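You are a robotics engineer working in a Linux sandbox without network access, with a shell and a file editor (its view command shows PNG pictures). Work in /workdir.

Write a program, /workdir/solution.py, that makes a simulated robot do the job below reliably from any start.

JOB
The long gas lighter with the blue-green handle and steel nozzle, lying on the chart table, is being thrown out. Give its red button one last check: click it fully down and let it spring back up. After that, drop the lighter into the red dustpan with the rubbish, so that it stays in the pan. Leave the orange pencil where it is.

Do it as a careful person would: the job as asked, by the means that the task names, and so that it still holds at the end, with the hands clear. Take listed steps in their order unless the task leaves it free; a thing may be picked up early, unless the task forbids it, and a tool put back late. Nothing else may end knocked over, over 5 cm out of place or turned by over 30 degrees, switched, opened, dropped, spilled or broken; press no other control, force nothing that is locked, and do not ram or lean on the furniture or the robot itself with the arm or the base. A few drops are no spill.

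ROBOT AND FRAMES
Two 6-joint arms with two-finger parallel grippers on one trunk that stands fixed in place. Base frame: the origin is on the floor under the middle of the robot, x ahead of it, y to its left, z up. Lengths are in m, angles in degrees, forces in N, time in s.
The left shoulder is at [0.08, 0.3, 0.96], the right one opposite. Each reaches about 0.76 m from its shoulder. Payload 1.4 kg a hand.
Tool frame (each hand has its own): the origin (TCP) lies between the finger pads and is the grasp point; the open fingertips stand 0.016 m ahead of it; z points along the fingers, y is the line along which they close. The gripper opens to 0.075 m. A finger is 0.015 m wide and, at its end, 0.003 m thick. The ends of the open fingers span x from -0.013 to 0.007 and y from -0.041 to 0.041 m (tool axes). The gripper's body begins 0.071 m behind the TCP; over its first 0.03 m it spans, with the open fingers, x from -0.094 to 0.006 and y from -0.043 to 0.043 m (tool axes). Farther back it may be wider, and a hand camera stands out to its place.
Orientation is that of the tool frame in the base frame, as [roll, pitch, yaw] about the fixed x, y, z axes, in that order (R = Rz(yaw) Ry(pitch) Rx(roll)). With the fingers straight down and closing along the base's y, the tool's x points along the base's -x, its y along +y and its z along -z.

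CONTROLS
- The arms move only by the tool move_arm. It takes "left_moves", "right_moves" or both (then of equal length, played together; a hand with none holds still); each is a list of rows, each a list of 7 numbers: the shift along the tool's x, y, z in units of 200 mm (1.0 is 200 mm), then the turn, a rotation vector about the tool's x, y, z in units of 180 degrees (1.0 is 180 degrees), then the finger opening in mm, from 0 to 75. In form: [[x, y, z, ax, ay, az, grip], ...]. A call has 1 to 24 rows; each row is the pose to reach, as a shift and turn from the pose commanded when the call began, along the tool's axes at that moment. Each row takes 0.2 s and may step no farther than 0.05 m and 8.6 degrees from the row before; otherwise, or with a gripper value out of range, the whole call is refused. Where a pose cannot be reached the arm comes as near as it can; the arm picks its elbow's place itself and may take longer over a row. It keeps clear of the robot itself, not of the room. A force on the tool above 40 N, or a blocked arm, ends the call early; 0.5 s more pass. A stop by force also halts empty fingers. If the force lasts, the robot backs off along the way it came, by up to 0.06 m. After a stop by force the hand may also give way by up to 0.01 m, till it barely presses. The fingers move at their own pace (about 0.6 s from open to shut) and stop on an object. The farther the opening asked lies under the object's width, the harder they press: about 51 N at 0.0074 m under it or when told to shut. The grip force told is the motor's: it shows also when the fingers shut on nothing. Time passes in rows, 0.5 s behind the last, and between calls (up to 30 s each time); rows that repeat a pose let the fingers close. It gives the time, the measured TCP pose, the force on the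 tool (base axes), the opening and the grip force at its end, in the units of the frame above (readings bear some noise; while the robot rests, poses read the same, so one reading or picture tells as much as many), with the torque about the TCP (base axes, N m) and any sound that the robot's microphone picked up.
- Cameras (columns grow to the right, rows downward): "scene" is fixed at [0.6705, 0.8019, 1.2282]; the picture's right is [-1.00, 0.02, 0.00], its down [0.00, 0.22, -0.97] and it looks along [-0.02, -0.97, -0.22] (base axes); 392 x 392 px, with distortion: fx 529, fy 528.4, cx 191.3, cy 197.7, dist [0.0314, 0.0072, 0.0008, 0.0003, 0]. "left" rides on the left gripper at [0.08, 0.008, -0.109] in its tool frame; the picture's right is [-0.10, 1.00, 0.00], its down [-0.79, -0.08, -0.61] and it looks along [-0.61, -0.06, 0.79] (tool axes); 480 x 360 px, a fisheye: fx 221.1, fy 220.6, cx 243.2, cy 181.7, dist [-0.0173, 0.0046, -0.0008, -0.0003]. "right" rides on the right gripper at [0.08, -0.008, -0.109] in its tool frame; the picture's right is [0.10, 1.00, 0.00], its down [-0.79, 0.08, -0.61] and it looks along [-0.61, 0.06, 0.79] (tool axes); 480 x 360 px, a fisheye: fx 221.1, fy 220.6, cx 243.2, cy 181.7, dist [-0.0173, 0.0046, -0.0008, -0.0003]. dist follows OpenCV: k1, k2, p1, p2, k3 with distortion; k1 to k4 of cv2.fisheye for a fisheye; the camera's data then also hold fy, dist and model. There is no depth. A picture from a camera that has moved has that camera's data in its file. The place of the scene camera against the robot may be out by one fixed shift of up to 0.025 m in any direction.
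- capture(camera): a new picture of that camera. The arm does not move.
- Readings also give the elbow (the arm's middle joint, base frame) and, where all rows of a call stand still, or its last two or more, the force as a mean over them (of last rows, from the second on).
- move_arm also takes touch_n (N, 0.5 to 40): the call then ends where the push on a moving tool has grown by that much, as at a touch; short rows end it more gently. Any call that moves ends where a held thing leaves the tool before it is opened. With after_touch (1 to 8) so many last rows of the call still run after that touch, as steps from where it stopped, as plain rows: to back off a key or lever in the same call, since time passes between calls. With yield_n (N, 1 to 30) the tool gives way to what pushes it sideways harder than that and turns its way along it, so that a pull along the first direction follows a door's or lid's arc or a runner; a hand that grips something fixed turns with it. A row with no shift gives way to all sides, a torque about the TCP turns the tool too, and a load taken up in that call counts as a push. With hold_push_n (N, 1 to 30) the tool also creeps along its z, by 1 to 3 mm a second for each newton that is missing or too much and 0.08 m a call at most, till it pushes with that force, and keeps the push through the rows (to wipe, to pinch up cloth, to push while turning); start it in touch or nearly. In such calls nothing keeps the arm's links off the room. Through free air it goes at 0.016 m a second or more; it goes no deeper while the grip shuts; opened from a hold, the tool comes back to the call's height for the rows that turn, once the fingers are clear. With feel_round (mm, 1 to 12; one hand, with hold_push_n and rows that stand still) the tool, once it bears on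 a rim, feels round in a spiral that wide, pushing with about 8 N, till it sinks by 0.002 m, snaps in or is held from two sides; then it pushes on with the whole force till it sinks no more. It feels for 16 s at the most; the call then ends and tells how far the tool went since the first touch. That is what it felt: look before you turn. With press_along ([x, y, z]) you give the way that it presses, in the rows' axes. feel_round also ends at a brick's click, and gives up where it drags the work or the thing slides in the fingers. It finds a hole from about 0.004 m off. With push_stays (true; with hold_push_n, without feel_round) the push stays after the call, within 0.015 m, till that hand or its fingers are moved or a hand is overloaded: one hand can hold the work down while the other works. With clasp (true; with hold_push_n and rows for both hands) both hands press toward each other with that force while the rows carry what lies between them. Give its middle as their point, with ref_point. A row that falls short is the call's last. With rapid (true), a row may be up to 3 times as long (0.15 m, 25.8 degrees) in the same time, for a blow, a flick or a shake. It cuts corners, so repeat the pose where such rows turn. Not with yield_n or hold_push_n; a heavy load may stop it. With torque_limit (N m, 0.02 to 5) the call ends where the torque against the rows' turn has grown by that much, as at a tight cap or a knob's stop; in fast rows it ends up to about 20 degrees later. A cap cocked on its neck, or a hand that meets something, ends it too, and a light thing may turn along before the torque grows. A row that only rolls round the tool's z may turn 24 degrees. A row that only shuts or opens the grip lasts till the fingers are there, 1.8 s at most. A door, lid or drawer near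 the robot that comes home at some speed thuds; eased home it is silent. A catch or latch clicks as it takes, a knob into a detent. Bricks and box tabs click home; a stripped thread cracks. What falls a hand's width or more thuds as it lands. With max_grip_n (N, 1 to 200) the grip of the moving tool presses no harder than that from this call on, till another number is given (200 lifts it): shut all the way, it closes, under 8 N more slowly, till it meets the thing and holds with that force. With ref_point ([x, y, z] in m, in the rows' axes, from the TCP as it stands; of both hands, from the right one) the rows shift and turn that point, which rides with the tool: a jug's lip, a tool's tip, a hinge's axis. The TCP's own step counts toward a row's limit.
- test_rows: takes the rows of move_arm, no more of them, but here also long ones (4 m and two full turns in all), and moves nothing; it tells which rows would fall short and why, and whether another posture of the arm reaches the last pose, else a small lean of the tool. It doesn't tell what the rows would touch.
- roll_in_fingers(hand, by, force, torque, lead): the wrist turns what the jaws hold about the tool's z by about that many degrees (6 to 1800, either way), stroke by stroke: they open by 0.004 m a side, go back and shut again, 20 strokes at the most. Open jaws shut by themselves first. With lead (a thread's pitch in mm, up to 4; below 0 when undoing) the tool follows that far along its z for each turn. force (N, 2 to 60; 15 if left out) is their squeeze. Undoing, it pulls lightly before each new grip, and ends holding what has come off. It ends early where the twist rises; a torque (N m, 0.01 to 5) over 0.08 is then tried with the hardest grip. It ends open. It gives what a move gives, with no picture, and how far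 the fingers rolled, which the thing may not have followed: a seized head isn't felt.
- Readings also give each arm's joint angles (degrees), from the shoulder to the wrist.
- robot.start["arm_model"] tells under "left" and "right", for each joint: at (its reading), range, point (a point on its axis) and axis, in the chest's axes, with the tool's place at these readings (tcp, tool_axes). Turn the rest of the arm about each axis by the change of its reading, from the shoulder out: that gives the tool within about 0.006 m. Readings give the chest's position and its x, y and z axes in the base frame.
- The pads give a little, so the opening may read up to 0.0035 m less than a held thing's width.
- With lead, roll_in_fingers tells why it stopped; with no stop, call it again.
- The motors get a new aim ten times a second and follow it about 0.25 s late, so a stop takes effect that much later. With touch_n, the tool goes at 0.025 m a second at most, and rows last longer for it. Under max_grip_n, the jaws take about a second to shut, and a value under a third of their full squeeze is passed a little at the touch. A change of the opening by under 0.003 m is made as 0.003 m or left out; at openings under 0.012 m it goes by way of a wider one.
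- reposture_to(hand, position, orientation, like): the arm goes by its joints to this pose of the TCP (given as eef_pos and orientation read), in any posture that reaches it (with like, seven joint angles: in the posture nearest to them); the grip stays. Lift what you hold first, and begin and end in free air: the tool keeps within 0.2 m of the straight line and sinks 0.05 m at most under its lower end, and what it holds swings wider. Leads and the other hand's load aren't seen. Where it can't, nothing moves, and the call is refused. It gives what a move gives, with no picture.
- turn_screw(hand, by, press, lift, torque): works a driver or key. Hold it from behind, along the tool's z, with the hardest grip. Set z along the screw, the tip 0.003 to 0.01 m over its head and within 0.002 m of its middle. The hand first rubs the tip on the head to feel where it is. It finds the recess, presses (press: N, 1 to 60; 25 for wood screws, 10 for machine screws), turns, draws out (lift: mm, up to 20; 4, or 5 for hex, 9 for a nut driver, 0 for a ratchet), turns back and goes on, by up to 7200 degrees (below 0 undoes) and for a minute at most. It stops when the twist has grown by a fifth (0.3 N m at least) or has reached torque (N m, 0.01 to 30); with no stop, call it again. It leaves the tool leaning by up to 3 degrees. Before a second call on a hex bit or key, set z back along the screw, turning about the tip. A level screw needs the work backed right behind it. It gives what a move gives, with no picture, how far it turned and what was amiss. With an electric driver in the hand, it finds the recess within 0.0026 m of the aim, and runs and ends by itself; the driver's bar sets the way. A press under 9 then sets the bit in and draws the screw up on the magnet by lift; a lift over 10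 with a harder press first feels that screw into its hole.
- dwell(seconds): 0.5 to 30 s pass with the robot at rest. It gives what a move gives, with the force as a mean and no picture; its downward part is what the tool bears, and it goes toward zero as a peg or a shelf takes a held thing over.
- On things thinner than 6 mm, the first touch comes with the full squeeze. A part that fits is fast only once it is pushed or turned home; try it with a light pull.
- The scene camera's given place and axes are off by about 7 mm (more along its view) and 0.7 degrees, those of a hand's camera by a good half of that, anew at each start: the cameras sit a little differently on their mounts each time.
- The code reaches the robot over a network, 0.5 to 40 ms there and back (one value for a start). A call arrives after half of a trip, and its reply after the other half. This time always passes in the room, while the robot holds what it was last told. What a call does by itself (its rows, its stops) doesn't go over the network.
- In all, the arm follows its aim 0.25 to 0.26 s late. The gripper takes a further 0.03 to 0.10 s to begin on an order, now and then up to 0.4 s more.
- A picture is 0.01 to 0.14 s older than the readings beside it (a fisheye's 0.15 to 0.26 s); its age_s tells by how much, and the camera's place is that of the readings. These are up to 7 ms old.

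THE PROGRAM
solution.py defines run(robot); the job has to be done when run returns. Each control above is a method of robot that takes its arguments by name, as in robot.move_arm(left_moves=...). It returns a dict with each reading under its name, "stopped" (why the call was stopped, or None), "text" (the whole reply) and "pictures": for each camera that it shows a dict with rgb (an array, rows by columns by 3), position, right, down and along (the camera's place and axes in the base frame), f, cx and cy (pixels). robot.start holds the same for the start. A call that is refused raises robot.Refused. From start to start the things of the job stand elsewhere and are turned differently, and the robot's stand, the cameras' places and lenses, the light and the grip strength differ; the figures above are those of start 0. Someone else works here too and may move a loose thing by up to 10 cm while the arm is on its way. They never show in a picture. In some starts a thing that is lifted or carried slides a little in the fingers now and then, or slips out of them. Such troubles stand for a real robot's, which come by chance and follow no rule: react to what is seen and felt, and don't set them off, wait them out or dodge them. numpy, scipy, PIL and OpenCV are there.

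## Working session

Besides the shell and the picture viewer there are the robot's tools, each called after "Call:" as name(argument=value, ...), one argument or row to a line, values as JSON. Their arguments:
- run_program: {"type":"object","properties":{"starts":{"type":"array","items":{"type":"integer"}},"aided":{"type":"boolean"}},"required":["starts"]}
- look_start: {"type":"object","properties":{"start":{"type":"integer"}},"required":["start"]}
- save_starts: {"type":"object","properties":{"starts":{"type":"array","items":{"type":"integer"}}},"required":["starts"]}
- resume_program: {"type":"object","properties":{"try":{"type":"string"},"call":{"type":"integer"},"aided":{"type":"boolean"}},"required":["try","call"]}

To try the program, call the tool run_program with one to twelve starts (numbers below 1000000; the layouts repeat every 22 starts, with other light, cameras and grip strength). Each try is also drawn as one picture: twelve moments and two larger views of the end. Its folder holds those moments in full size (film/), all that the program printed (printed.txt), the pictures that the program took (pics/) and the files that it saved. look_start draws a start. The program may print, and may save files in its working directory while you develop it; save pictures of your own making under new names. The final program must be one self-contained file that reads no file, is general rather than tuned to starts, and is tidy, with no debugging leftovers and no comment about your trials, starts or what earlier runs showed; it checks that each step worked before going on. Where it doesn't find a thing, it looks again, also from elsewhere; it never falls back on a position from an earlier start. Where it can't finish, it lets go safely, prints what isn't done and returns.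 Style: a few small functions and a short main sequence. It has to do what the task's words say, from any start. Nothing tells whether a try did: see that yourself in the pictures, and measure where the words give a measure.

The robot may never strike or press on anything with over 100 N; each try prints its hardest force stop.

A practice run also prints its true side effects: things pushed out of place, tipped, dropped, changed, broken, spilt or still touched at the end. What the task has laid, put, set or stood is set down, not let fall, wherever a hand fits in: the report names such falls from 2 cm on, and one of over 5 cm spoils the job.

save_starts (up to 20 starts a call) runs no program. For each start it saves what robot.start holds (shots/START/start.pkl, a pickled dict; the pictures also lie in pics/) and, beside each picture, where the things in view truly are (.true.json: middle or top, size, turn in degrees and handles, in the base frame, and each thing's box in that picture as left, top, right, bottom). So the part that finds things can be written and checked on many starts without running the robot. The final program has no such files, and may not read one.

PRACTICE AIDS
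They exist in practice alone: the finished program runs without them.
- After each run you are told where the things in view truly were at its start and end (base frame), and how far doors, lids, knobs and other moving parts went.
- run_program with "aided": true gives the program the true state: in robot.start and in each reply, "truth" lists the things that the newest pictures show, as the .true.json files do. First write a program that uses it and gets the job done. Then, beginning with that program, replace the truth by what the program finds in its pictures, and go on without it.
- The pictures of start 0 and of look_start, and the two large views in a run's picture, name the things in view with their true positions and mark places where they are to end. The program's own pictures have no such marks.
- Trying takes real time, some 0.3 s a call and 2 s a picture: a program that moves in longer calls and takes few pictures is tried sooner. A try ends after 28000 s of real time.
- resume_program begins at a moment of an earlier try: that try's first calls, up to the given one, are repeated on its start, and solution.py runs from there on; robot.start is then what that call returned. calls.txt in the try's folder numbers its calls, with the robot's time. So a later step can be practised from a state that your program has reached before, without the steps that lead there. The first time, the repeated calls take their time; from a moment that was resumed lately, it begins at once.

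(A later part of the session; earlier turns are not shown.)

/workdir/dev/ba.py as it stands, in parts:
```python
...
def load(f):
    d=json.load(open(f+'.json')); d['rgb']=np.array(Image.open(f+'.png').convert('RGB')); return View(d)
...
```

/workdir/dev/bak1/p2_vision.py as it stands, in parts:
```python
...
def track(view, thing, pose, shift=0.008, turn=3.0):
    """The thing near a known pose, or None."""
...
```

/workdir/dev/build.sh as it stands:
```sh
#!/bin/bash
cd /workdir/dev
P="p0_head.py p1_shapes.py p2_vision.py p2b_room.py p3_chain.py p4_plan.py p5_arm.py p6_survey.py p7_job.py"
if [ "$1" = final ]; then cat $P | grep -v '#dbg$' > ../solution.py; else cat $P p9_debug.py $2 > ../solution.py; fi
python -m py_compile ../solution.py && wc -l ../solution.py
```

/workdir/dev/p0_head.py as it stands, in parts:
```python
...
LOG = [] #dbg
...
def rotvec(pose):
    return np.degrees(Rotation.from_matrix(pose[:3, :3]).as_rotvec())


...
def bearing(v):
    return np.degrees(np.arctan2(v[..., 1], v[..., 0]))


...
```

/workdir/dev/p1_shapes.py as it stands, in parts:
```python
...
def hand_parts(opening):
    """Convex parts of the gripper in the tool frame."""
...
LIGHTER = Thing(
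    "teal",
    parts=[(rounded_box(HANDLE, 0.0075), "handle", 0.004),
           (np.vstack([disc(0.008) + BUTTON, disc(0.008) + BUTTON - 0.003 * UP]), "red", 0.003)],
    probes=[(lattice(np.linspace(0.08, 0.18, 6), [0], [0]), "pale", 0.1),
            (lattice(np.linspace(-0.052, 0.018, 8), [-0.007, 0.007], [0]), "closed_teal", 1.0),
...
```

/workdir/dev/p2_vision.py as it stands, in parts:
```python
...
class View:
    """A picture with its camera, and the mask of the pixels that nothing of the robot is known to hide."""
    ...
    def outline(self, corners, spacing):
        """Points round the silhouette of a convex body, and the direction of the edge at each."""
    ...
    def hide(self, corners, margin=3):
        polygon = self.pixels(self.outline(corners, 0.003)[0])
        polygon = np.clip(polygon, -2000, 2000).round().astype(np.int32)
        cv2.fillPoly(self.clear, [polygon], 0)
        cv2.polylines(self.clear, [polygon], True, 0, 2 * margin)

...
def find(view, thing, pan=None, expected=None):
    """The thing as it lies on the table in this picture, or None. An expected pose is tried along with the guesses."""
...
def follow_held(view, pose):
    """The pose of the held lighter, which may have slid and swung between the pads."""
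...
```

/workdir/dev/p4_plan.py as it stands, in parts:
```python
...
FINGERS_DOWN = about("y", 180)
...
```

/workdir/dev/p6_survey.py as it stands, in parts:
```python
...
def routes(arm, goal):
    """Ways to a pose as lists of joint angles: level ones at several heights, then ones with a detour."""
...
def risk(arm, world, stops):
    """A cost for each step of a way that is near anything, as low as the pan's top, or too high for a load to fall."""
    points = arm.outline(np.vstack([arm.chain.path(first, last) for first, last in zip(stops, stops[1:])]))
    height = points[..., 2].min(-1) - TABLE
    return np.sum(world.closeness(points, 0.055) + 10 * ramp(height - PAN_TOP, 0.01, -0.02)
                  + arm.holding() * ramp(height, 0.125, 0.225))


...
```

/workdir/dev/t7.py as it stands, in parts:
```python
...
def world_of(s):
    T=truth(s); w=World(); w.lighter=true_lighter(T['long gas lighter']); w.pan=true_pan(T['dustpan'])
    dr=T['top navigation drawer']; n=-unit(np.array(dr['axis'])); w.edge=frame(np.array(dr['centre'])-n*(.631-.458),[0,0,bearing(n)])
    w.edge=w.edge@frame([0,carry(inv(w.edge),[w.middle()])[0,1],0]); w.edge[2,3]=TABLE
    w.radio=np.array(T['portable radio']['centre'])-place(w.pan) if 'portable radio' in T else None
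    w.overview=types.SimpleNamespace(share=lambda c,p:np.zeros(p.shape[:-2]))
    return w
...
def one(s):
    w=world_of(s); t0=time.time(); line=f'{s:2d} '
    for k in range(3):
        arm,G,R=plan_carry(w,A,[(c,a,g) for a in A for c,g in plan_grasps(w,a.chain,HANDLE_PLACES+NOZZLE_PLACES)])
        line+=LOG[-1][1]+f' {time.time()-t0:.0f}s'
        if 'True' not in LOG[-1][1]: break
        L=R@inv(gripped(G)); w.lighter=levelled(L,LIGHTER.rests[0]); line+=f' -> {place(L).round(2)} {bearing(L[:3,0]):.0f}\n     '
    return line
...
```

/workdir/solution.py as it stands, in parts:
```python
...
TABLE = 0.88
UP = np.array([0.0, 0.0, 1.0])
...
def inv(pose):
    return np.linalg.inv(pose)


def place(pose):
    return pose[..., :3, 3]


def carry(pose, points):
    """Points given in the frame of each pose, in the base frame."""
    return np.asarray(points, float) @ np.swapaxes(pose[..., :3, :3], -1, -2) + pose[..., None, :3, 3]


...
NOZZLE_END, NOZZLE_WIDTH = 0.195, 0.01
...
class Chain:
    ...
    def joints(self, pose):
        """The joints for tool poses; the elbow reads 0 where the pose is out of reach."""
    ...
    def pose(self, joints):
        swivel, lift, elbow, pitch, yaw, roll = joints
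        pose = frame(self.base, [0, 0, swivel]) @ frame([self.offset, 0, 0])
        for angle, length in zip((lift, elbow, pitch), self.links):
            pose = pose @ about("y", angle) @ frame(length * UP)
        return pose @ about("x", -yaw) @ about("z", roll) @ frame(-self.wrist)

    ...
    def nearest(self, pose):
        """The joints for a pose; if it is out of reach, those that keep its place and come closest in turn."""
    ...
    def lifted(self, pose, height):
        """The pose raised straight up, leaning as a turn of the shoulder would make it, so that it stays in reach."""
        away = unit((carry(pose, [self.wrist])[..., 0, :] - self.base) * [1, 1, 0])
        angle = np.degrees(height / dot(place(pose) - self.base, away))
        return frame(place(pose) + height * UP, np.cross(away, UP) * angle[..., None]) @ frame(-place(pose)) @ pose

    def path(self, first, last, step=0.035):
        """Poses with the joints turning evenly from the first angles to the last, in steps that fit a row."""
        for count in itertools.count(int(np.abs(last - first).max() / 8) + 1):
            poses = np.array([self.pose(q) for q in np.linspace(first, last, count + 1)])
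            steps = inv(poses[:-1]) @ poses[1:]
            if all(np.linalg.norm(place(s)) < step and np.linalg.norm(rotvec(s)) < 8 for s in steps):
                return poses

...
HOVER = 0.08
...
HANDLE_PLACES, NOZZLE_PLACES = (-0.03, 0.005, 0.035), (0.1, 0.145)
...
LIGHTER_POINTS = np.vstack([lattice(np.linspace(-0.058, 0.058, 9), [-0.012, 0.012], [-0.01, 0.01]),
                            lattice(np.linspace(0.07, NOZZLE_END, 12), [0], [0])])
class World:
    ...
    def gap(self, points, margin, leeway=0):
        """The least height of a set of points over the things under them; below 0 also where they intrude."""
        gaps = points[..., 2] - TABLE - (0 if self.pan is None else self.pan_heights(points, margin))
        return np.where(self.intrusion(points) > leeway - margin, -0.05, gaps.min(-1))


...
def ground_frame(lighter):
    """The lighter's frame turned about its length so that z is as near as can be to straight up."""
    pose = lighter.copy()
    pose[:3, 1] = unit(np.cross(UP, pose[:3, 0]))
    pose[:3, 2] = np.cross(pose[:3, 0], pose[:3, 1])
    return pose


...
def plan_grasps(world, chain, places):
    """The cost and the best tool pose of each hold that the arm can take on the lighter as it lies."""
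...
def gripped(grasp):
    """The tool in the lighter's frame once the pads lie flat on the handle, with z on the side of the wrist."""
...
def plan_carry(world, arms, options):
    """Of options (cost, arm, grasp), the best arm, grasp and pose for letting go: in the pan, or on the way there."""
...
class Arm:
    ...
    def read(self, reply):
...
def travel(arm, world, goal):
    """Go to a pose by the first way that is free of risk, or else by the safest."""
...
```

View /tmp/a.png

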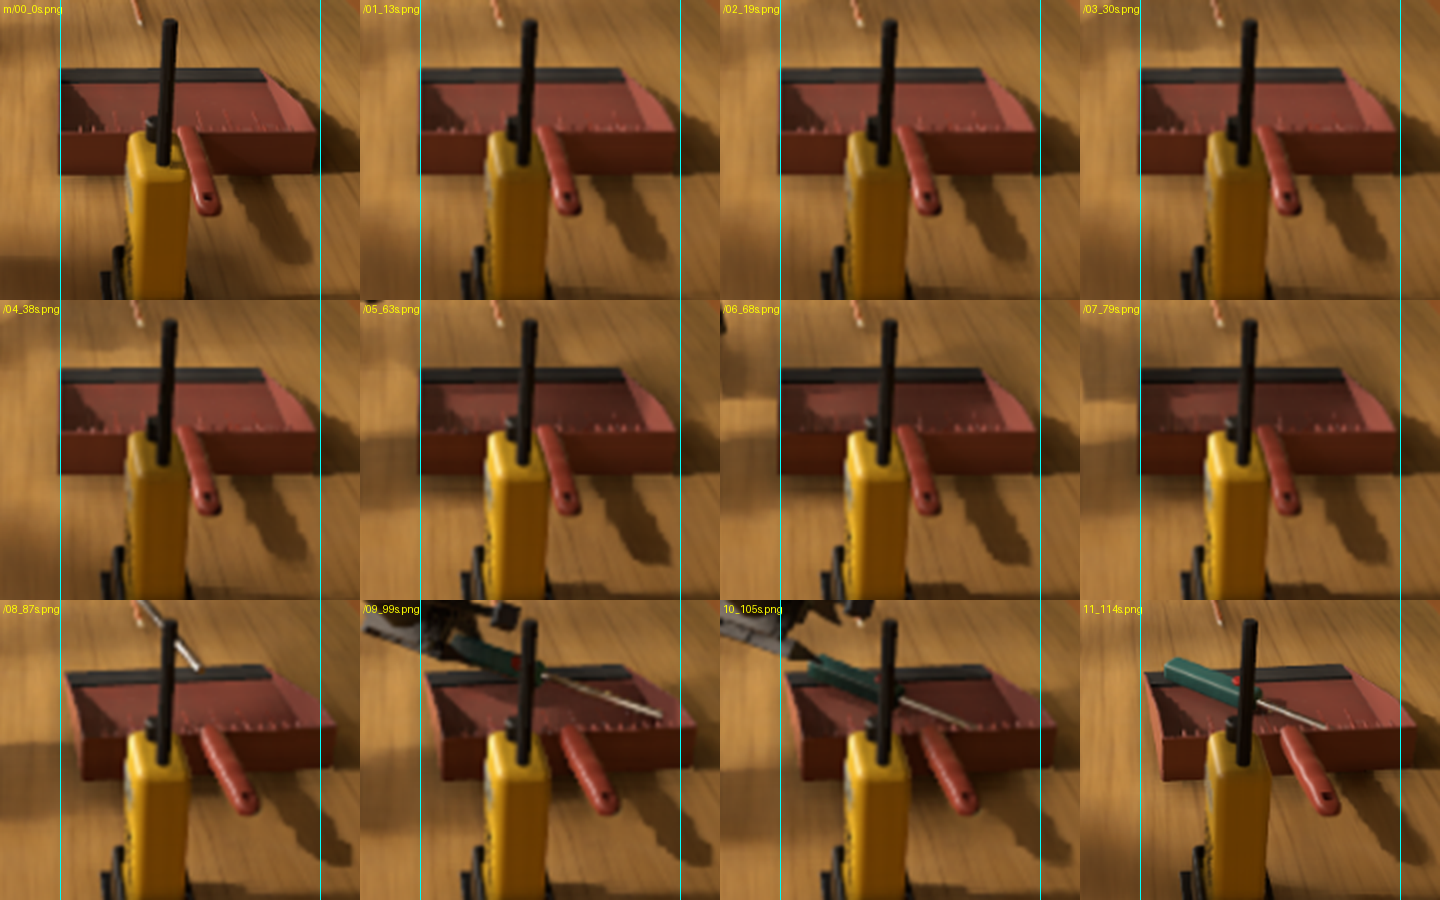

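```bash
cd /workdir; python - <<'E'
from PIL import Image,ImageDraw
import glob,json
fs=[f'/workdir/runs/027_start332/pics/{n}_right.png' for n in ('056','061','069','076','081','093')]
out=Image.new('RGB',(1440,720))
for i,f in enumerate(fs):
    c=Image.open(f).convert('RGB'); d=ImageDraw.Draw(c); d.text((3,3),f[-13:],fill='yellow')
    out.paste(c,((i%3)*480,(i//3)*360))
    j=json.load(open(f[:-4]+'.json')); print(f[-13:],j['position'],j['along'])
out.save('/tmp/a.png')
E
cat dev/p5_arm.py
```

```text
056_right.png [0.4292, 0.1143, 1.0723] [0.3077, -0.2228, -0.925]
061_right.png [0.4339, 0.1185, 1.0499] [0.2763, -0.2477, -0.9286]
069_right.png [0.4266, 0.1085, 1.0702] [0.3166, -0.2104, -0.9249]
076_right.png [0.6422, -0.0944, 1.0965] [-0.0029, 0.7515, -0.6597]
081_right.png [0.6686, -0.1133, 1.0857] [-0.1686, 0.7872, -0.5931]
093_right.png [0.6523, -0.1339, 1.1011] [-0.1014, 0.8261, -0.5543]
# ---------------------------------------------------------------- the arms

class Arm:
    """One arm. `aim` is its joints as commanded, `joints` as read, `held` the tool in the held lighter's frame."""

    PLAY = np.array([0.18, 0.75, 0.33, 0.2, 0.27, 0.23])
    STIFFNESS = np.array([75, 73, 77, 15, 10, 10])
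    OPEN_TIPS = np.array([[0.0065, -0.0394, 0.016], [0.0065, 0.0394, 0.016]])

    def __init__(self, robot, name):
        self.robot, self.name, self.clicked = robot, name, False
        self.chain = Chain(robot.start["arm_model"][name], np.array(robot.start["chest position"]))
        self.read(robot.start)
        self.opening, self.aim, self.held = JAWS_OPEN, self.joints, None
        self.parking = self.lookout(self.chain.base * [1, 2, 1] + [0.8, 0, 0], reach=0.26)
        self.mount = inv(self.pose) @ View(robot.start["pictures"][name]).pose

    def read(self, reply):
        turn = Rotation.from_euler("xyz", reply[f"{self.name}_orientation"], degrees=True)
        self.pose = frame(reply[f"{self.name}_eef_pos"], np.degrees(turn.as_rotvec()))
        self.joints = self.chain.joints(self.pose)
        self.force = np.array(reply[f"{self.name}_wrist_force"])
        self.width = reply[f"{self.name}_gripper_width"]
        self.stopped = reply.get("stopped")
        self.clicked |= "click" in str(reply.get("heard"))
        LOG.append(('read', self.name, {k: v for k, v in reply.items() if k != 'pictures'})) #dbg

    def play(self, poses):
        """Shift the command as from the first of these poses to the others, till the arm is stopped."""
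        for first in range(0, len(poses) - 1, 24):
            steps = inv(poses[first]) @ poses[first + 1:first + 25]
            rows = [np.r_[place(step) / 0.2, rotvec(step) / 180, 1000 * self.opening].tolist() for step in steps]
            self.read(self.robot.move_arm(**{f"{self.name}_moves": rows}))
            if self.stopped:
                self.aim = self.joints
                note('STOPPED', self.stopped) #dbg
                return

    def command(self, joints, step=0.035):
        before = self.aim, self.joints #dbg
        poses, self.aim = self.chain.path(self.aim, joints, step), joints
        self.play(poses)
        LOG.append(('cmd', self.name, *before, joints, self.joints, self.force)) #dbg

    def move(self, goal, step=0.035):
        """Go to a pose, aiming beyond it by the play that friction leaves in each joint."""
        joints = self.chain.nearest(goal)
        way, error = np.sign(joints - self.joints), np.abs(joints - self.joints)
        advance = np.maximum(way * (joints - self.aim) + self.PLAY, 0.7 * error)
        stay = np.clip(self.aim, joints - 2 * self.PLAY, joints + 2 * self.PLAY)
        self.command(np.where(error > 0.1, self.aim + way * advance, stay), step)
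        if self.stopped:
            raise Trouble(f"the {self.name} arm was stopped ({self.stopped})")

    def check_aim(self):
        """In free air the readings lie close to the command; if they do not, the robot has changed the command."""
        if np.abs(self.aim - self.joints).max() > 5:
            note('REANCHOR', self.aim - self.joints) #dbg
            self.aim = self.joints

    def settle(self, goal, within=0.002):
        """Go gently to a pose and correct what is left. False if something holds the hand up."""
        for _ in range(3):
            self.move(goal, 0.015)
            error = place(self.pose - goal)
            note('settle', _, 1000 * error, 'slack', round(float(self.chain.slack(goal))), self.force) #dbg
            if error[2] > 0.014 or np.linalg.norm(error * [1, 1, 0.6]) < within:
                break
        return error[2] <= 0.009

    def rise(self, height):
        self.move(self.chain.lifted(self.pose, height), 0.015)

    def fingers(self, opening):
        if opening != self.opening:
            self.opening = opening
            self.play(np.array([np.eye(4)] * 3))

    def holding(self):
        return self.opening == 0 and 0.005 < self.width < 0.036

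    def look(self):
        self.read(self.robot.dwell(seconds=0.5))
        return self.view(self.robot.capture(camera=self.name)["pictures"][self.name])

    def view(self, picture):
        view = View(picture)
        view.pose, view.tool = self.pose @ self.mount, self.pose
        for part in hand_parts(self.width):
            view.hide(carry(self.pose, part))
        LOG.append(('view', self.name, picture, view.pose, self.pose, self.width)) #dbg
        return view

    def calibrate(self, views):
        """Shift the camera's mount so that the open fingertips lie where the pictures show them."""
        view, tips = views[0], carry(views[0].tool, self.OPEN_TIPS)

        def miss(millimetres, seen):
            return (view.pixels(tips - view.pose[:3, :3] @ millimetres / 1000) - seen).ravel()

        for some in [views] + [[one] for one in views]:
            fit = least_squares(miss, np.zeros(3), args=(fingertips(some, view.pixels(tips)),))
            note('calib', self.name, fit.x, fit.fun) #dbg
            if np.abs(fit.fun).max() < 1.4 and np.linalg.norm(fit.x) < 22:
                self.mount = self.mount @ frame(fit.x / 1000)
                return

    def lookout(self, target, turn=0, reach=0.35):
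        """A high pose near the body from which the camera sees the table round a target, or to one side of it."""
        swivel = frame(self.chain.base, [0, 0, np.clip(bearing(target - self.chain.base), -45, 45)])
        pose = swivel @ frame([reach, 0, 0.16], [0, -32, 0]) @ FINGERS_DOWN
        wrist = frame(carry(pose, [self.chain.wrist])[0])
        return wrist @ about("z", turn) @ inv(wrist) @ pose

    def outline(self, poses):
        """Points of the hand and of what it holds, at these poses of the tool."""
        points = body(self.chain, poses, self.opening)
        return np.concatenate([points, carry(poses @ inv(self.held), LIGHTER_POINTS)], -2) if self.holding() else points
```

View /tmp/a.png

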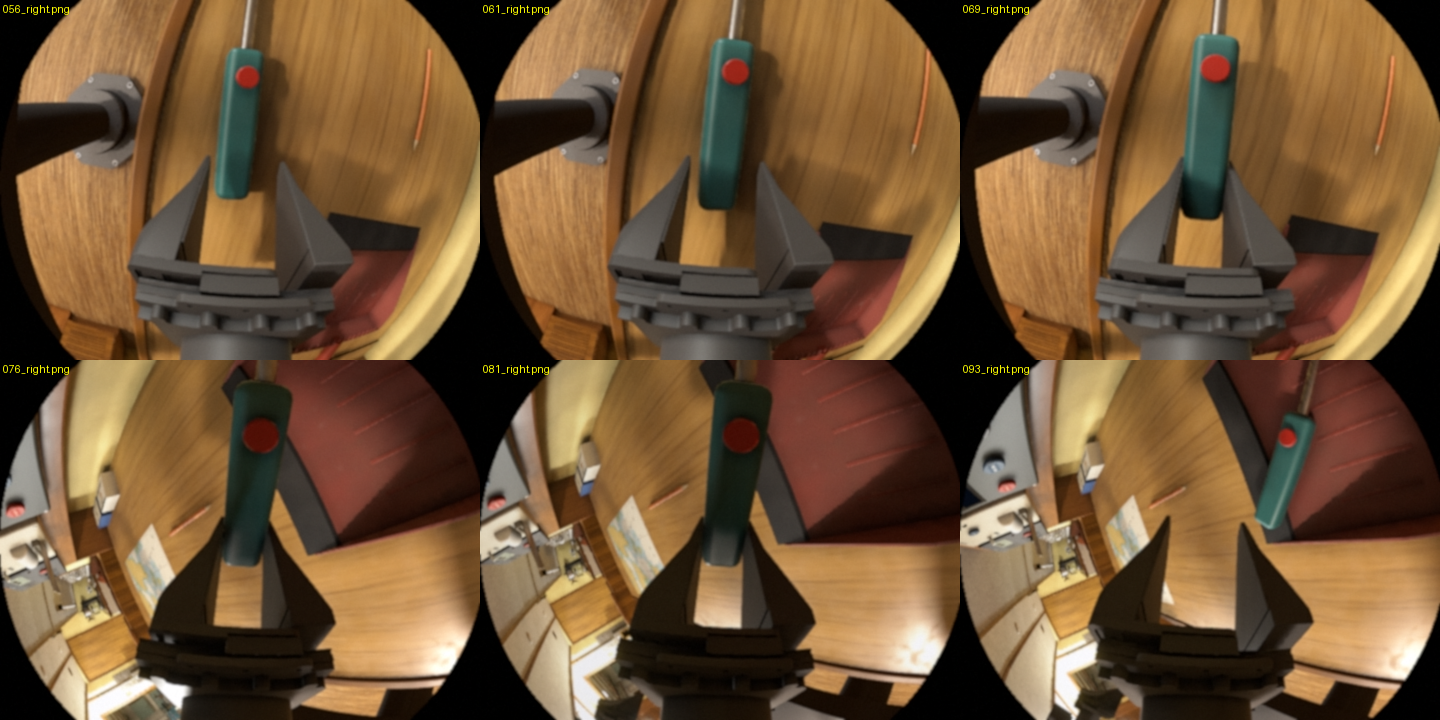

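```bash
cd /workdir/dev; cat p6_survey.py p3_chain.py
```

```text
# ---------------------------------------------------------------- getting about

CHANGEABLE = ("lighter", "pan", "overview", "landed")


def routes(arm, goal):
    """Ways to a pose as lists of joint angles: level ones at several heights, then ones with a detour."""
    chain, lowest = arm.chain, TABLE + PAN_TOP + (0.04 if arm.holding() else 0.016)
    levels = [[chain.nearest(chain.lifted(pose, max(level - arm.outline(pose)[:, 2].min(), 0)))
               for pose in (arm.pose, goal)] for level in lowest + np.array([0, 0.025, 0.055, 0.09])]
    yield from levels
    for first, last in levels:
        if arm.holding():
            detours = [np.r_[first[:5], last[5]], np.r_[last[:5], first[5]]]
        else:
            detours = [chain.nearest(arm.lookout(place(pose))) for pose in (arm.pose, goal)]
        detours += [(first + last) / 2 + swivel * np.eye(6)[0] for swivel in (-8, 8)]
        yield from ([first, detour, last] for detour in detours)


def risk(arm, world, stops):
    """A cost for each step of a way that is near anything, as low as the pan's top, or too high for a load to fall."""
    points = arm.outline(np.vstack([arm.chain.path(first, last) for first, last in zip(stops, stops[1:])]))
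    height = points[..., 2].min(-1) - TABLE
    return np.sum(world.closeness(points, 0.055) + 10 * ramp(height - PAN_TOP, 0.01, -0.02)
                  + arm.holding() * ramp(height, 0.125, 0.225))


def travel(arm, world, goal):
    """Go to a pose by the first way that is free of risk, or else by the safest."""
    tried = []
    for stops in routes(arm, goal):
        tried.append((risk(arm, world, stops) + len(tried) / 8, stops))
        if tried[-1][0] <= len(tried) / 8:
            break
    _, stops = min(tried, key=lambda route: route[0])
    note('travel', arm.name, len(tried), _, arm.chain.nearest(goal)) #dbg
    for stop in [arm.chain.pose(joints) for joints in stops] + [goal]:
        arm.check_aim()
        if not alike(arm.pose, stop, 0.006, 2):
            arm.move(stop)


def make_room(arm, arms, world):
    """Park the other arm, unless it holds the lighter."""
    for other in arms:
        if other is not arm and not other.holding() and not alike(other.pose, other.parking, 0.04, 10):
            travel(other, world, other.parking)


def overviews(arms, world):
    """Pictures of the table from one place after another. A hand that holds the lighter stays where it is."""
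    for turn in (0, 35, -35):
        for arm in sorted(arms, key=lambda arm: np.linalg.norm(arm.chain.base - world.middle())):
            if not arm.holding():
                make_room(arm, arms, world)
                travel(arm, world, arm.lookout(world.middle(), turn))
                arm.fingers(JAWS_OPEN)
                yield arm.look()
    make_room(None, arms, world)
    yield View(arms[0].robot.capture(camera="scene")["pictures"]["scene"])


def findings(view, world):
    """What a picture shows, as names with merits and values; a merit over 1 is beyond doubt."""
    lighter, pan = find_both(view)
    together = 0.3 * bool(lighter and pan and min(lighter.merit, pan.merit) > 1)
    sightings = {name: sighting for name, sighting in (("lighter", lighter), ("pan", pan)) if sighting}
    for name, sighting in sightings.items():
        yield name, sighting.merit + together, sighting.level
    if lighter and pan:
        yield "landed", 0.15 + min(lighter.merit, pan.merit), in_pan(pan.pose, lighter.pose)
    if sightings and view.fisheye:
        things = [sighting.level for sighting in sightings.values()]
        mark_table(view, things)
        length, edge = find_edge(view, things)
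        likeness, radio = find_radio(view, edge)
        note('room', length, 1000 * place(edge) @ edge[:3, 0], bearing(edge[:3, 0]), 'radio', likeness, 1000 * radio) #dbg
        if length > 0.08:
            yield "edge", length / 0.2, edge
        if length > 0.08 and likeness > 1.2 and pan:
            yield "radio", 0.32 * likeness / np.hypot(*(radio - place(view.pose))[:2]), radio - place(pan.level)
        if lighter:
            view.hide_lighter(lighter.pose)
            yield "overview", lighter.merit + together, view


def survey(arms, world, needs, views=()):
    """Look from more and more places till the things needed have been seen well."""
    merits = dict.fromkeys(needs, 0)
    for batch in itertools.chain([views], ([view] for view in overviews(arms, world))):
        for name, merit, value in itertools.chain(*(findings(view, world) for view in batch)):
            if merit > merits.get(name, np.inf):
                merits[name] = merit
                setattr(world, name, value)
        if min(merits.values()) > 1:
            break
    for name in ("lighter", "pan", "edge", "overview"):
        if merits.get(name) == 0:
            raise Trouble(f"the {name} is nowhere to be seen")


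def get_ready(arms, world):
    """Raise the hands, set their cameras right and take in the table."""
    scene = View(arms[0].robot.start["pictures"]["scene"])
    world.lighter, world.pan = (sighting and sighting.level for sighting in find_both(scene))
    views = []
    for arm in arms:
        first = arm.view(arm.robot.start["pictures"][arm.name])
        arm.move(raised(arm.pose, 0.06))
        arm.move(arm.lookout(world.middle()))
        views.append(arm.look())
        arm.calibrate([views[-1], first])
        views[-1].pose = arm.pose @ arm.mount
        arm.move(arm.parking)
    survey(arms, world, ("lighter", "pan", "edge", "radio", "overview"), views)


def line_up(arms, world, planner):
    """Bring a hand over the lighter, planning anew till it lies where the plan has it."""
    for _ in range(4):
        arm, offset, opening = planner(arms, world)
        planned = world.lighter
        make_room(arm, arms, world)
        arm.fingers(opening)
        travel(arm, world, arm.chain.lifted(planned @ offset, HOVER))
        lighter, pan = find_both(arm.look(), planned)
        if not lighter:
            break
        world.lighter, shift = lighter.level, place(lighter.level - planned)
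        if pan and pan.merit > 0.9:
            world.pan = pan.level
        elif np.linalg.norm(shift) < 0.045:
            world.pan = frame(shift * [1, 1, 0]) @ world.pan  # so small a shift is the camera's, and holds for both
        if alike(planned, world.lighter, 0.02, 7):
            return arm, offset, lighter.pose
    raise Trouble("the lighter is not where it was")


def descend(arm, lighter, offset, heights):
    """Come down towards a pose in the lighter's frame, getting right above it at each height."""
    for height in heights:
        for _ in range(3):
            if not arm.settle(arm.chain.lifted(lighter @ offset, height)):
                raise Trouble("something is in the hand's way")
            lighter = follow_lighter(arm.look(), lighter)
            note('tip', height, 1000 * carry(inv(lighter) @ arm.pose, [FINGERTIP])[0], 'want', 1000 * carry(offset, [FINGERTIP])[0]) #dbg
            if np.hypot(*place(arm.pose - lighter @ offset)[:2]) < 0.0028:
                break
    return lighter


# ---------------------------------------------------------------- kinematics

class Chain:
    """One arm in closed form. Joints: swivel, lift, elbow, wrist pitch, wrist yaw and roll, in degrees."""

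    LOW = np.array([-110, -60, 15, -72, -87, -118])
    HIGH = np.array([110, 110, 158, 101, 87, 118])

    def __init__(self, model, chest):
        points = np.array(model["point"]) + chest
        self.base = np.array([*points[0][:2], points[1][2]])
        self.offset = np.linalg.norm(points[1] - self.base)
        axis = unit(np.array(model["axis"][6]))
        wrist = points[6] + axis * dot(points[5] - points[6], axis)
        self.links = np.linalg.norm(np.diff([points[1], points[3], points[4], wrist], axis=0), axis=1)
        self.wrist = np.array(model["tool_axes"]) @ (wrist - chest - model["tcp"])

    def joints(self, pose):
        """The joints for tool poses; the elbow reads 0 where the pose is out of reach."""
        upper, fore, last = self.links
        wrist = carry(pose, [self.wrist])[..., 0, :] - self.base
        out = unit(wrist * [1, 1, 0])
        left = np.cross(UP, out)
        x, y, z = (pose[..., :3, k] for k in range(3))
        link = unit(z - left * dot(z, left)[..., None])
        hinge = np.cross(link, left)
        reach = wrist - last * link - self.offset * out
        r, h = dot(reach, out), reach[..., 2]
        elbow = np.arccos(np.clip((r * r + h * h - upper ** 2 - fore ** 2) / (2 * upper * fore), -1, 1))
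        lift = np.arctan2(r, h) - np.arctan2(fore * np.sin(elbow), upper + fore * np.cos(elbow))
        pitch = (np.arctan2(dot(link, out), link[..., 2]) - lift - elbow + np.pi) % (2 * np.pi) - np.pi
        return np.degrees(np.stack([np.radians(bearing(out)), lift, elbow, pitch, np.arcsin(dot(z, left)),
                                    np.arctan2(dot(y, hinge), -dot(x, hinge))], -1))

    def pose(self, joints):
        swivel, lift, elbow, pitch, yaw, roll = joints
        pose = frame(self.base, [0, 0, swivel]) @ frame([self.offset, 0, 0])
        for angle, length in zip((lift, elbow, pitch), self.links):
            pose = pose @ about("y", angle) @ frame(length * UP)
        return pose @ about("x", -yaw) @ about("z", roll) @ frame(-self.wrist)

    def slack(self, pose):
        """Degrees left to the nearest joint limit; a nearly straight elbow counts as one."""
        joints = self.joints(pose)
        return np.minimum(joints - self.LOW, self.HIGH - joints).min(-1)

    def nearest(self, pose):
        """The joints for a pose; if it is out of reach, those that keep its place and come closest in turn."""
        joints = self.joints(pose)
        if self.slack(pose) > 0:
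            return joints

        def miss(angles):
            error = inv(pose) @ self.pose(angles)
            return np.r_[1000 * place(error), rotvec(error)]

        return least_squares(miss, np.clip(joints, self.LOW + 1, self.HIGH - 1), bounds=(self.LOW, self.HIGH)).x

    def lifted(self, pose, height):
        """The pose raised straight up, leaning as a turn of the shoulder would make it, so that it stays in reach."""
        away = unit((carry(pose, [self.wrist])[..., 0, :] - self.base) * [1, 1, 0])
        angle = np.degrees(height / dot(place(pose) - self.base, away))
        return frame(place(pose) + height * UP, np.cross(away, UP) * angle[..., None]) @ frame(-place(pose)) @ pose

    def path(self, first, last, step=0.035):
        """Poses with the joints turning evenly from the first angles to the last, in steps that fit a row."""
        for count in itertools.count(int(np.abs(last - first).max() / 8) + 1):
            poses = np.array([self.pose(q) for q in np.linspace(first, last, count + 1)])
            steps = inv(poses[:-1]) @ poses[1:]
            if all(np.linalg.norm(place(s)) < step and np.linalg.norm(rotvec(s)) < 8 for s in steps):
                return poses

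    def sinking(self, joints):
        """How far the fingertips sink for each joint's turn, in metres a radian."""
        heights = [carry(self.pose(joints + step), [FINGERTIP])[0, 2] for step in 0.01 * np.eye(7, 6)]
        return (heights[6] - np.array(heights[:6])) / np.radians(0.01)
```

```bash
cd /workdir/dev; cat load.py | head -8; cat /workdir/runs/027_start332/pics/069_right.json | head -c 600; echo; cat > t55.py <<'E'
exec(open('t7.py').read().split("def one(s)")[0])
class Fake(Arm):
    def move(self,goal,step=0.035):
        q=self.chain.nearest(goal); P=self.chain.path(self.joints,q); self.track.append(P); print('leg',self.joints.round(),q.round(),len(P)); self.aim=self.joints=q; self.pose=self.chain.pose(q)
s=2; w=world_of(s); arms=[Fake(types.SimpleNamespace(start=d),h) for h in('left','right')]
print(place(w.lighter),place(w.pan))
arm,G,R=plan_carry(w,arms,[(c,a,g) for a in arms for c,g in plan_grasps(w,a.chain,HANDLE_PLACES+NOZZLE_PLACES)]); print(LOG[-1][1])
a,b=arm.chain.lifted(ground_frame(w.lighter)@G,0.04),arm.chain.lifted(R,HOVER)
arm.opening,arm.width,arm.held=(0,0.027,gripped(G))
arm.aim=arm.joints=arm.chain.nearest(a); arm.pose=arm.chain.pose(arm.joints); arm.track=[]; travel(arm,w,b); print(LOG[-1][1])
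for P in arm.track:
    for p in P:
        L=p@inv(arm.held); tip=carry(L,[[NOZZLE_END,0,0]])[0]; print((1000*(place(p)-TABLE*UP)).round(),'tip',(1000*(tip-TABLE*UP)).round(),'in pan',(1000*carry(inv(w.pan),[tip])[0]).round(),'gap',round(1000*float(w.gap(carry(L,LIGHTER_POINTS),0.005))))
E
./build.sh >/dev/null; python t55.py; cp final_v3.py ../solution.py
```

```text
import time
for _f in "p0_head.py p1_shapes.py p2_vision.py p2b_room.py p3_chain.py p4_plan.py p5_arm.py p6_survey.py p7_job.py".split(): exec(compile(open('/workdir/dev/'+_f).read(),_f,'exec'))
from util import *
def toolpose(r,h):
    return frame(r[h+'_eef_pos'],np.degrees(Rotation.from_euler('xyz',r[h+'_orientation'],degrees=True).as_rotvec()))
def true_lighter(t):
    return frame(t['centre'],[0,0,t['yaw']])@frame([-0.0675,0,0])
def true_pan(t):
{"position": [0.4266, 0.1085, 1.0702], "right": [0.9322, 0.249, 0.2624], "down": [0.175, -0.9454, 0.275], "along": [0.3166, -0.2104, -0.9249], "f": 221.1, "cx": 243.2, "cy": 181.7, "fy": 220.6, "dist": [-0.0173, 0.0046, -0.0008, -0.0003], "model": "fisheye", "age_s": 0.181}
[0.4694 0.1122 0.892 ] [ 0.7114 -0.0865  0.88  ]
CARRY plan right False 6.73 2.31 spot/pitch/roll/rise (0.80 -10.00 0.00 10.00) tilts 36.58 46.00 x 0.89 roll -7.00
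leg [ 41.  53.  27.  69.  26. -53.] [ 41.  48.  24.  71.  26. -53.] 3
leg [ 41.  48.  24.  71.  26. -53.] [ 16.  52.  21.  54.  17. -17.] 10
leg [ 16.  52.  21.  54.  17. -17.] [ 16.  53.  23.  53.  17. -17.] 2
travel right 20 16.29 [ 15.9  53.2  23.3  52.9  17.1 -17.3]
[468. 113.  63.] tip [442. 306.  59.] in pan [382. 283.  59.] gap 38
[468. 113.  96.] tip [443. 306.  99.] in pan [383. 282.  99.] gap 69
[468. 113. 129.] tip [442. 305. 138.] in pan [382. 283. 138.] gap 100
[468. 113. 129.] tip [442. 305. 138.] in pan [382. 283. 138.] gap 100
[493.  95. 130.] tip [488. 289. 143.] in pan [368. 236. 143.] gap 99
[517.  76. 130.] tip [534. 269. 148.] in pan [349. 190. 148.] gap 99
[541.  56. 131.] tip [578. 245. 153.] in pan [327. 145. 153.] gap 99
[563.  34. 132.] tip [621. 218. 159.] in pan [301. 101. 159.] gap 99
[584.  11. 134.] tip [662. 187. 165.] in pan [271.  59. 165.] gap 89
[605. -13. 135.] tip [701. 152. 172.] in pan [238.  19. 172.] gap 69
[624. -38. 137.] tip [737. 114. 179.] in pan [202. -18. 179.] gap 64
[642. -65. 139.] tip [770.  74. 186.] in pan [162. -53. 186.] gap -50
[659. -92. 141.] tip [801.  30. 194.] in pan [120. -85. 194.] gap -50
[659. -92. 141.] tip [801.  30. 194.] in pan [120. -85. 194.] gap -50
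[659. -92. 115.] tip [803.  31. 160.] in pan [121. -87. 160.] gap 75
```

```bash
cd /workdir/dev; cat > t55.py <<'E'
exec(open('t7.py').read().split("def one(s)")[0])
import json
class Fake(Arm):
    def move(self,goal,step=0.035):
        q=self.chain.nearest(goal); P=self.chain.path(self.joints,q); self.track.append(P); print('leg',self.joints.round(),q.round(),len(P)); self.aim=self.joints=q; self.pose=self.chain.pose(q)
s=2; w=world_of(s); arms=[Fake(types.SimpleNamespace(start=d),h) for h in('left','right')]; arm=arms[1]
def pic(n):
    f=f'/workdir/runs/027_start332/pics/{n}_right'; j=json.load(open(f+'.json')); j['rgb']=np.array(Image.open(f+'.png').convert('RGB')); return View(j)
def tool(n): return pic(n).pose@inv(arm.mount)
for n in ('061','069','076','081','093'): print(n,place(tool(n)).round(3),arm.chain.joints(tool(n)).round())
v=pic('061'); L=find(v,LIGHTER).pose; print(place(L),bearing(L[:3,0]))
for name in('069','076','081'):
    v=pic(name); T=tool(name)
    for part in hand_parts(0.027): v.hide(carry(T,part))
    if name=='069': held=inv(L)@tool('061'); held[:3,3]=[-0.03,0,0]
    held=inv(follow_held(v,T@inv(held)))@T; print(name,1000*place(held),rotvec(held@inv(FINGERS_DOWN)))
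    if name=='069': h0=held
arm.opening,arm.width,arm.held=(0,0.027,h0)
arm.aim=arm.joints=arm.chain.nearest(tool('069')); arm.pose=arm.chain.pose(arm.joints); arm.track=[]
goal=tool('076')
for stops in routes(arm,goal): print(round(risk(arm,w,stops),1),end=' ')
travel(arm,w,goal); print(LOG[-1][1])
for P in arm.track:
    for p in P:
        L=p@inv(arm.held); tip=carry(L,[[NOZZLE_END,0,0]])[0]; print((1000*(place(p)-TABLE*UP)).round(),'tip',(1000*(tip-TABLE*UP)).round(),'in pan',(1000*carry(inv(w.pan),[tip])[0]).round(),'gap',round(1000*float(w.gap(arm.outline(p),0.005,1))))
E
python t55.py
```

```text
061 [0.471 0.089 0.923] [ 36.  47.  44.  69.  14. 118.]
069 [0.469 0.084 0.944] [ 35.  44.  47.  68.  15. 115.]
076 [0.645 0.006 1.006] [  30.   53.   25.   56.    6. -105.]
081 [ 0.649 -0.007  1.004] [  25.   56.   19.   63.   20. -110.]
093 [ 0.642 -0.023  1.025] [  24.   43.   42.   47.   21. -109.]
[0.4685 0.1185 0.9023] 98.03376983466218Traceback (most recent call last):
  File "/workdir/dev/t55.py", line 16, in <module>
    held=inv(follow_held(v,T@inv(held)))@T; print(name,1000*place(held),rotvec(held@inv(FINGERS_DOWN)))
             ~~~~~~~~~~~^^^^^^^^^^^^^^^
  File "p2_vision.py", line 234, in follow_held
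    sightings = [near(view, LIGHTER, start, 0.008, 5) for start in view.tool @ slides @ inv(view.tool) @ pose]
                                                                   ^^^^^^^^^
AttributeError: 'View' object has no attribute 'tool'
```

```bash
cd /workdir/dev; sed -i 's/v=pic(name); T=tool(name)/v=pic(name); v.tool=T=tool(name)/' t55.py; python t55.py; sed -n 222,245p p2_vision.py
```

```text
061 [0.471 0.089 0.923] [ 36.  47.  44.  69.  14. 118.]
069 [0.469 0.084 0.944] [ 35.  44.  47.  68.  15. 115.]
076 [0.645 0.006 1.006] [  30.   53.   25.   56.    6. -105.]
081 [ 0.649 -0.007  1.004] [  25.   56.   19.   63.   20. -110.]
093 [ 0.642 -0.023  1.025] [  24.   43.   42.   47.   21. -109.]
[0.4685 0.1185 0.9023] 98.03376983466218
069 [-28.6412   0.7126   9.5205] [-29.4188  -0.8919 177.0855]
076 [-27.9617   1.2506  12.6468] [  -4.2753   -0.2385 -179.7018]
081 [-27.9409   1.3951  12.4786] [  -5.0365   -0.6921 -179.8144]
212.9 193.6 177.9 171.4 261.0 214.7 231.7 229.0 233.8 197.2 211.9 208.2 201.8 184.0 196.0 191.5 191.0 180.2 188.2 186.1 leg [ 35.  44.  47.  68.  15. 115.] [ 35.  34.  37.  73.  15. 115.] 6
leg [ 35.  34.  37.  73.  15. 115.] [  30.   50.   15.   59.    6. -105.] 29
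leg [  30.   50.   15.   59.    6. -105.] [  30.   53.   25.   56.    6. -105.] 4
travel right 20 171.79 [  29.8   53.1   25.4   56.     6.  -104.6]
[469.  84.  64.] tip [430. 304.  68.] in pan [380. 295.  68.] gap 41
[472.  86.  95.] tip [432. 306. 104.] in pan [382. 293. 104.] gap 70
[474.  87. 125.] tip [433. 307. 139.] in pan [383. 292. 139.] gap 100
[474.  87. 156.] tip [433. 306. 175.] in pan [383. 292. 175.] gap 130
[472.  86. 187.] tip [430. 304. 211.] in pan [381. 295. 211.] gap 160
[469.  84. 217.] tip [426. 301. 247.] in pan [378. 299. 247.] gap 190
[469.  84. 217.] tip [426. 301. 247.] in pan [378. 299. 247.] gap 190
[469.  83. 215.] tip [403. 296. 230.] in pan [372. 322. 230.] gap 190
[469.  82. 212.] tip [382. 288. 211.] in pan [363. 343. 211.] gap 189
[470.  80. 209.] tip [364. 276. 190.] in pan [350. 360. 190.] gap 182
[472.  78. 206.] tip [350. 261. 168.] in pan [335. 374. 168.] gap 168
[474.  75. 202.] tip [339. 244. 144.] in pan [317. 384. 144.] gap 144
[477.  71. 198.] tip [332. 224. 120.] in pan [297. 390. 120.] gap 120
[480.  67. 195.] tip [330. 201.  96.] in pan [274. 391.  96.] gap 96
[484.  63. 191.] tip [332. 177.  73.] in pan [250. 388.  73.] gap 73
[489.  59. 188.] tip [339. 151.  50.] in pan [225. 380.  50.] gap 50
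[495.  54. 185.] tip [350. 125.  30.] in pan [198. 369.  30.] gap 30
[502.  49. 182.] tip [365.  97.  11.] in pan [171. 353.  11.] gap 11
[509.  44. 180.] tip [384.  70.  -4.] in pan [145. 332.  -4.] gap -4
[516.  39. 178.] tip [407.  42. -17.] in pan [118. 309. -17.] gap -17
[525.  34. 177.] tip [433.  16. -26.] in pan [ 92. 282. -26.] gap -26
[533.  30. 177.] tip [462. -10. -31.] in pan [ 68. 252. -31.] gap -31
[542.  25. 177.] tip [493. -34. -33.] in pan [ 45. 221. -33.] gap -33
[552.  21. 178.] tip [525. -56. -30.] in pan [ 24. 187. -30.] gap -30
[561.  17. 180.] tip [559. -76. -23.] in pan [  5. 152. -23.] gap -23
[571.  14. 183.] tip [594. -93. -13.] in pan [-11. 117. -13.] gap -54
[580.  11. 186.] tip [ 628. -108.    2.] in pan [-24.  83.   2.] gap 0
[590.   8. 189.] tip [ 662. -119.   20.] in pan [-34.  48.  20.] gap 18
[599.   6. 194.] tip [ 695. -127.   41.] in pan [-41.  15.  41.] gap 39
[608.   5. 199.] tip [ 726. -132.   66.] in pan [-45. -16.  66.] gap 64
[616.   4. 204.] tip [ 754. -133.   93.] in pan [-45. -44.  93.] gap 91
[624.   3. 209.] tip [ 780. -131.  121.] in pan [-42. -70. 121.] gap 119
[632.   4. 215.] tip [ 804. -125.  152.] in pan [-35. -93. 152.] gap 150
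[639.   5. 221.] tip [ 823. -116.  183.] in pan [ -25. -113.  183.] gap 181
[645.   6. 227.] tip [ 840. -104.  214.] in pan [ -13. -129.  214.] gap 175
[645.   6. 227.] tip [ 840. -104.  214.] in pan [ -13. -129.  214.] gap 175
[647.   7. 194.] tip [ 841. -103.  174.] in pan [ -12. -130.  174.] gap 134
[647.   7. 160.] tip [ 839. -104.  133.] in pan [ -13. -129.  133.] gap 94
[645.   6. 126.] tip [ 836. -106.   93.] in pan [ -15. -125.   93.] gap 50
    """The pose of the lying lighter, seen again from closer by."""
    sighting = near(view, LIGHTER, pose, 0.008, 3)
    note('track', sighting.match, sighting.seen, sighting.detail, 1000 * place(inv(pose) @ sighting.pose), rotvec(inv(pose) @ sighting.pose)) #dbg
    LOG.append(('fit', 'teal', sighting.pose)) #dbg
    if sighting.match < 0.6 or sighting.seen < 0.2:
        raise Trouble("the lighter has moved")
    return sighting.pose


def follow_held(view, pose):
    """The pose of the held lighter, which may have slid and swung between the pads."""
    slides = frame(np.outer([0, 0.012, 0.006, 0.006, 0.01, 0.01], UP), np.outer([0, 0, -15, 15, -28, 28], [0, 1, 0]))
    sightings = [near(view, LIGHTER, start, 0.008, 5) for start in view.tool @ slides @ inv(view.tool) @ pose]
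    best = max(sightings, key=lambda s: s.match + s.detail / 4 - 0.007 * np.linalg.norm(rotvec(inv(pose) @ s.pose)))
    note('held', best.match, best.seen, best.detail, 1000 * place(inv(pose) @ best.pose), rotvec(inv(pose) @ best.pose)) #dbg
    LOG.append(('fit', 'teal', best.pose)) #dbg
    return best.pose if best.match > 0.45 and best.seen > 0.2 else pose


def follow_pan(view, pose):
    """The pose of the pan, seen past the held lighter; it is sought all round its last place."""
    starts = pose @ frame(np.vstack([disc(0, 1), disc(0.045, 6), disc(0.09, 12)]))
    sightings = [s for s in (near(view, PAN, start, 0.02, 4) for start in starts) if s.match > 0.6 and s.seen > 0.2]
    if not sightings:
```

```bash
cd /workdir/dev; sed -n 1,80p p0_head.py; cat t56.py 2>/dev/null
```

```text
"""Click the gas lighter's button once, then put the lighter into the dustpan.

Things are found by fitting their outlines to camera pictures. Poses are 4 x 4 matrices in the base frame.
"""
import contextlib
import functools
import itertools

import cv2
import numpy as np
from scipy.optimize import least_squares
from scipy.spatial.transform import Rotation

TABLE = 0.88
UP = np.array([0.0, 0.0, 1.0])


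LOG = [] #dbg
def fmt(x): #dbg
    if isinstance(x, (tuple, list)): return '(' + ' '.join(map(fmt, x)) + ')' #dbg
    if isinstance(x, np.ndarray): return np.array2string(x, precision=1, suppress_small=True, max_line_width=200) #dbg
    return f'{x:.2f}' if isinstance(x, (float, np.floating)) else str(x) #dbg
def note(*a): LOG.append(('note', ' '.join(map(fmt, a)))) #dbg
class Trouble(Exception):
    """A step could not be done."""


# ---------------------------------------------------------------- geometry

def unit(v):
    return v / np.maximum(np.linalg.norm(v, axis=-1, keepdims=True), 1e-12)


def dot(a, b):
    return (a * b).sum(-1)


def frame(position=(0, 0, 0), turn=(0, 0, 0)):
    """Poses from positions and rotation vectors in degrees."""
    position, turn = np.broadcast_arrays(np.asarray(position, float), np.asarray(turn, float))
    pose = np.zeros(position.shape[:-1] + (4, 4))
    axes = Rotation.from_rotvec(np.radians(turn).reshape(-1, 3)).as_matrix()
    pose[..., :3, :3] = axes.reshape(turn.shape + (3,))
    pose[..., :3, 3] = position
    pose[..., 3, 3] = 1
    return pose


def about(axis, degrees):
    return frame(turn=np.multiply.outer(degrees, np.eye(3)["xyz".index(axis)]))


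def inv(pose):
    return np.linalg.inv(pose)


def place(pose):
    return pose[..., :3, 3]


def carry(pose, points):
    """Points given in the frame of each pose, in the base frame."""
    return np.asarray(points, float) @ np.swapaxes(pose[..., :3, :3], -1, -2) + pose[..., None, :3, 3]


def raised(pose, height):
    return frame(np.multiply.outer(height, UP)) @ pose


def rotvec(pose):
    return np.degrees(Rotation.from_matrix(pose[:3, :3]).as_rotvec())


def alike(pose, other, shift, turn):
    change = inv(pose) @ other
    return np.linalg.norm(place(change)) < shift and np.linalg.norm(rotvec(change)) < turn


def bearing(v):
    return np.degrees(np.arctan2(v[..., 1], v[..., 0]))
```

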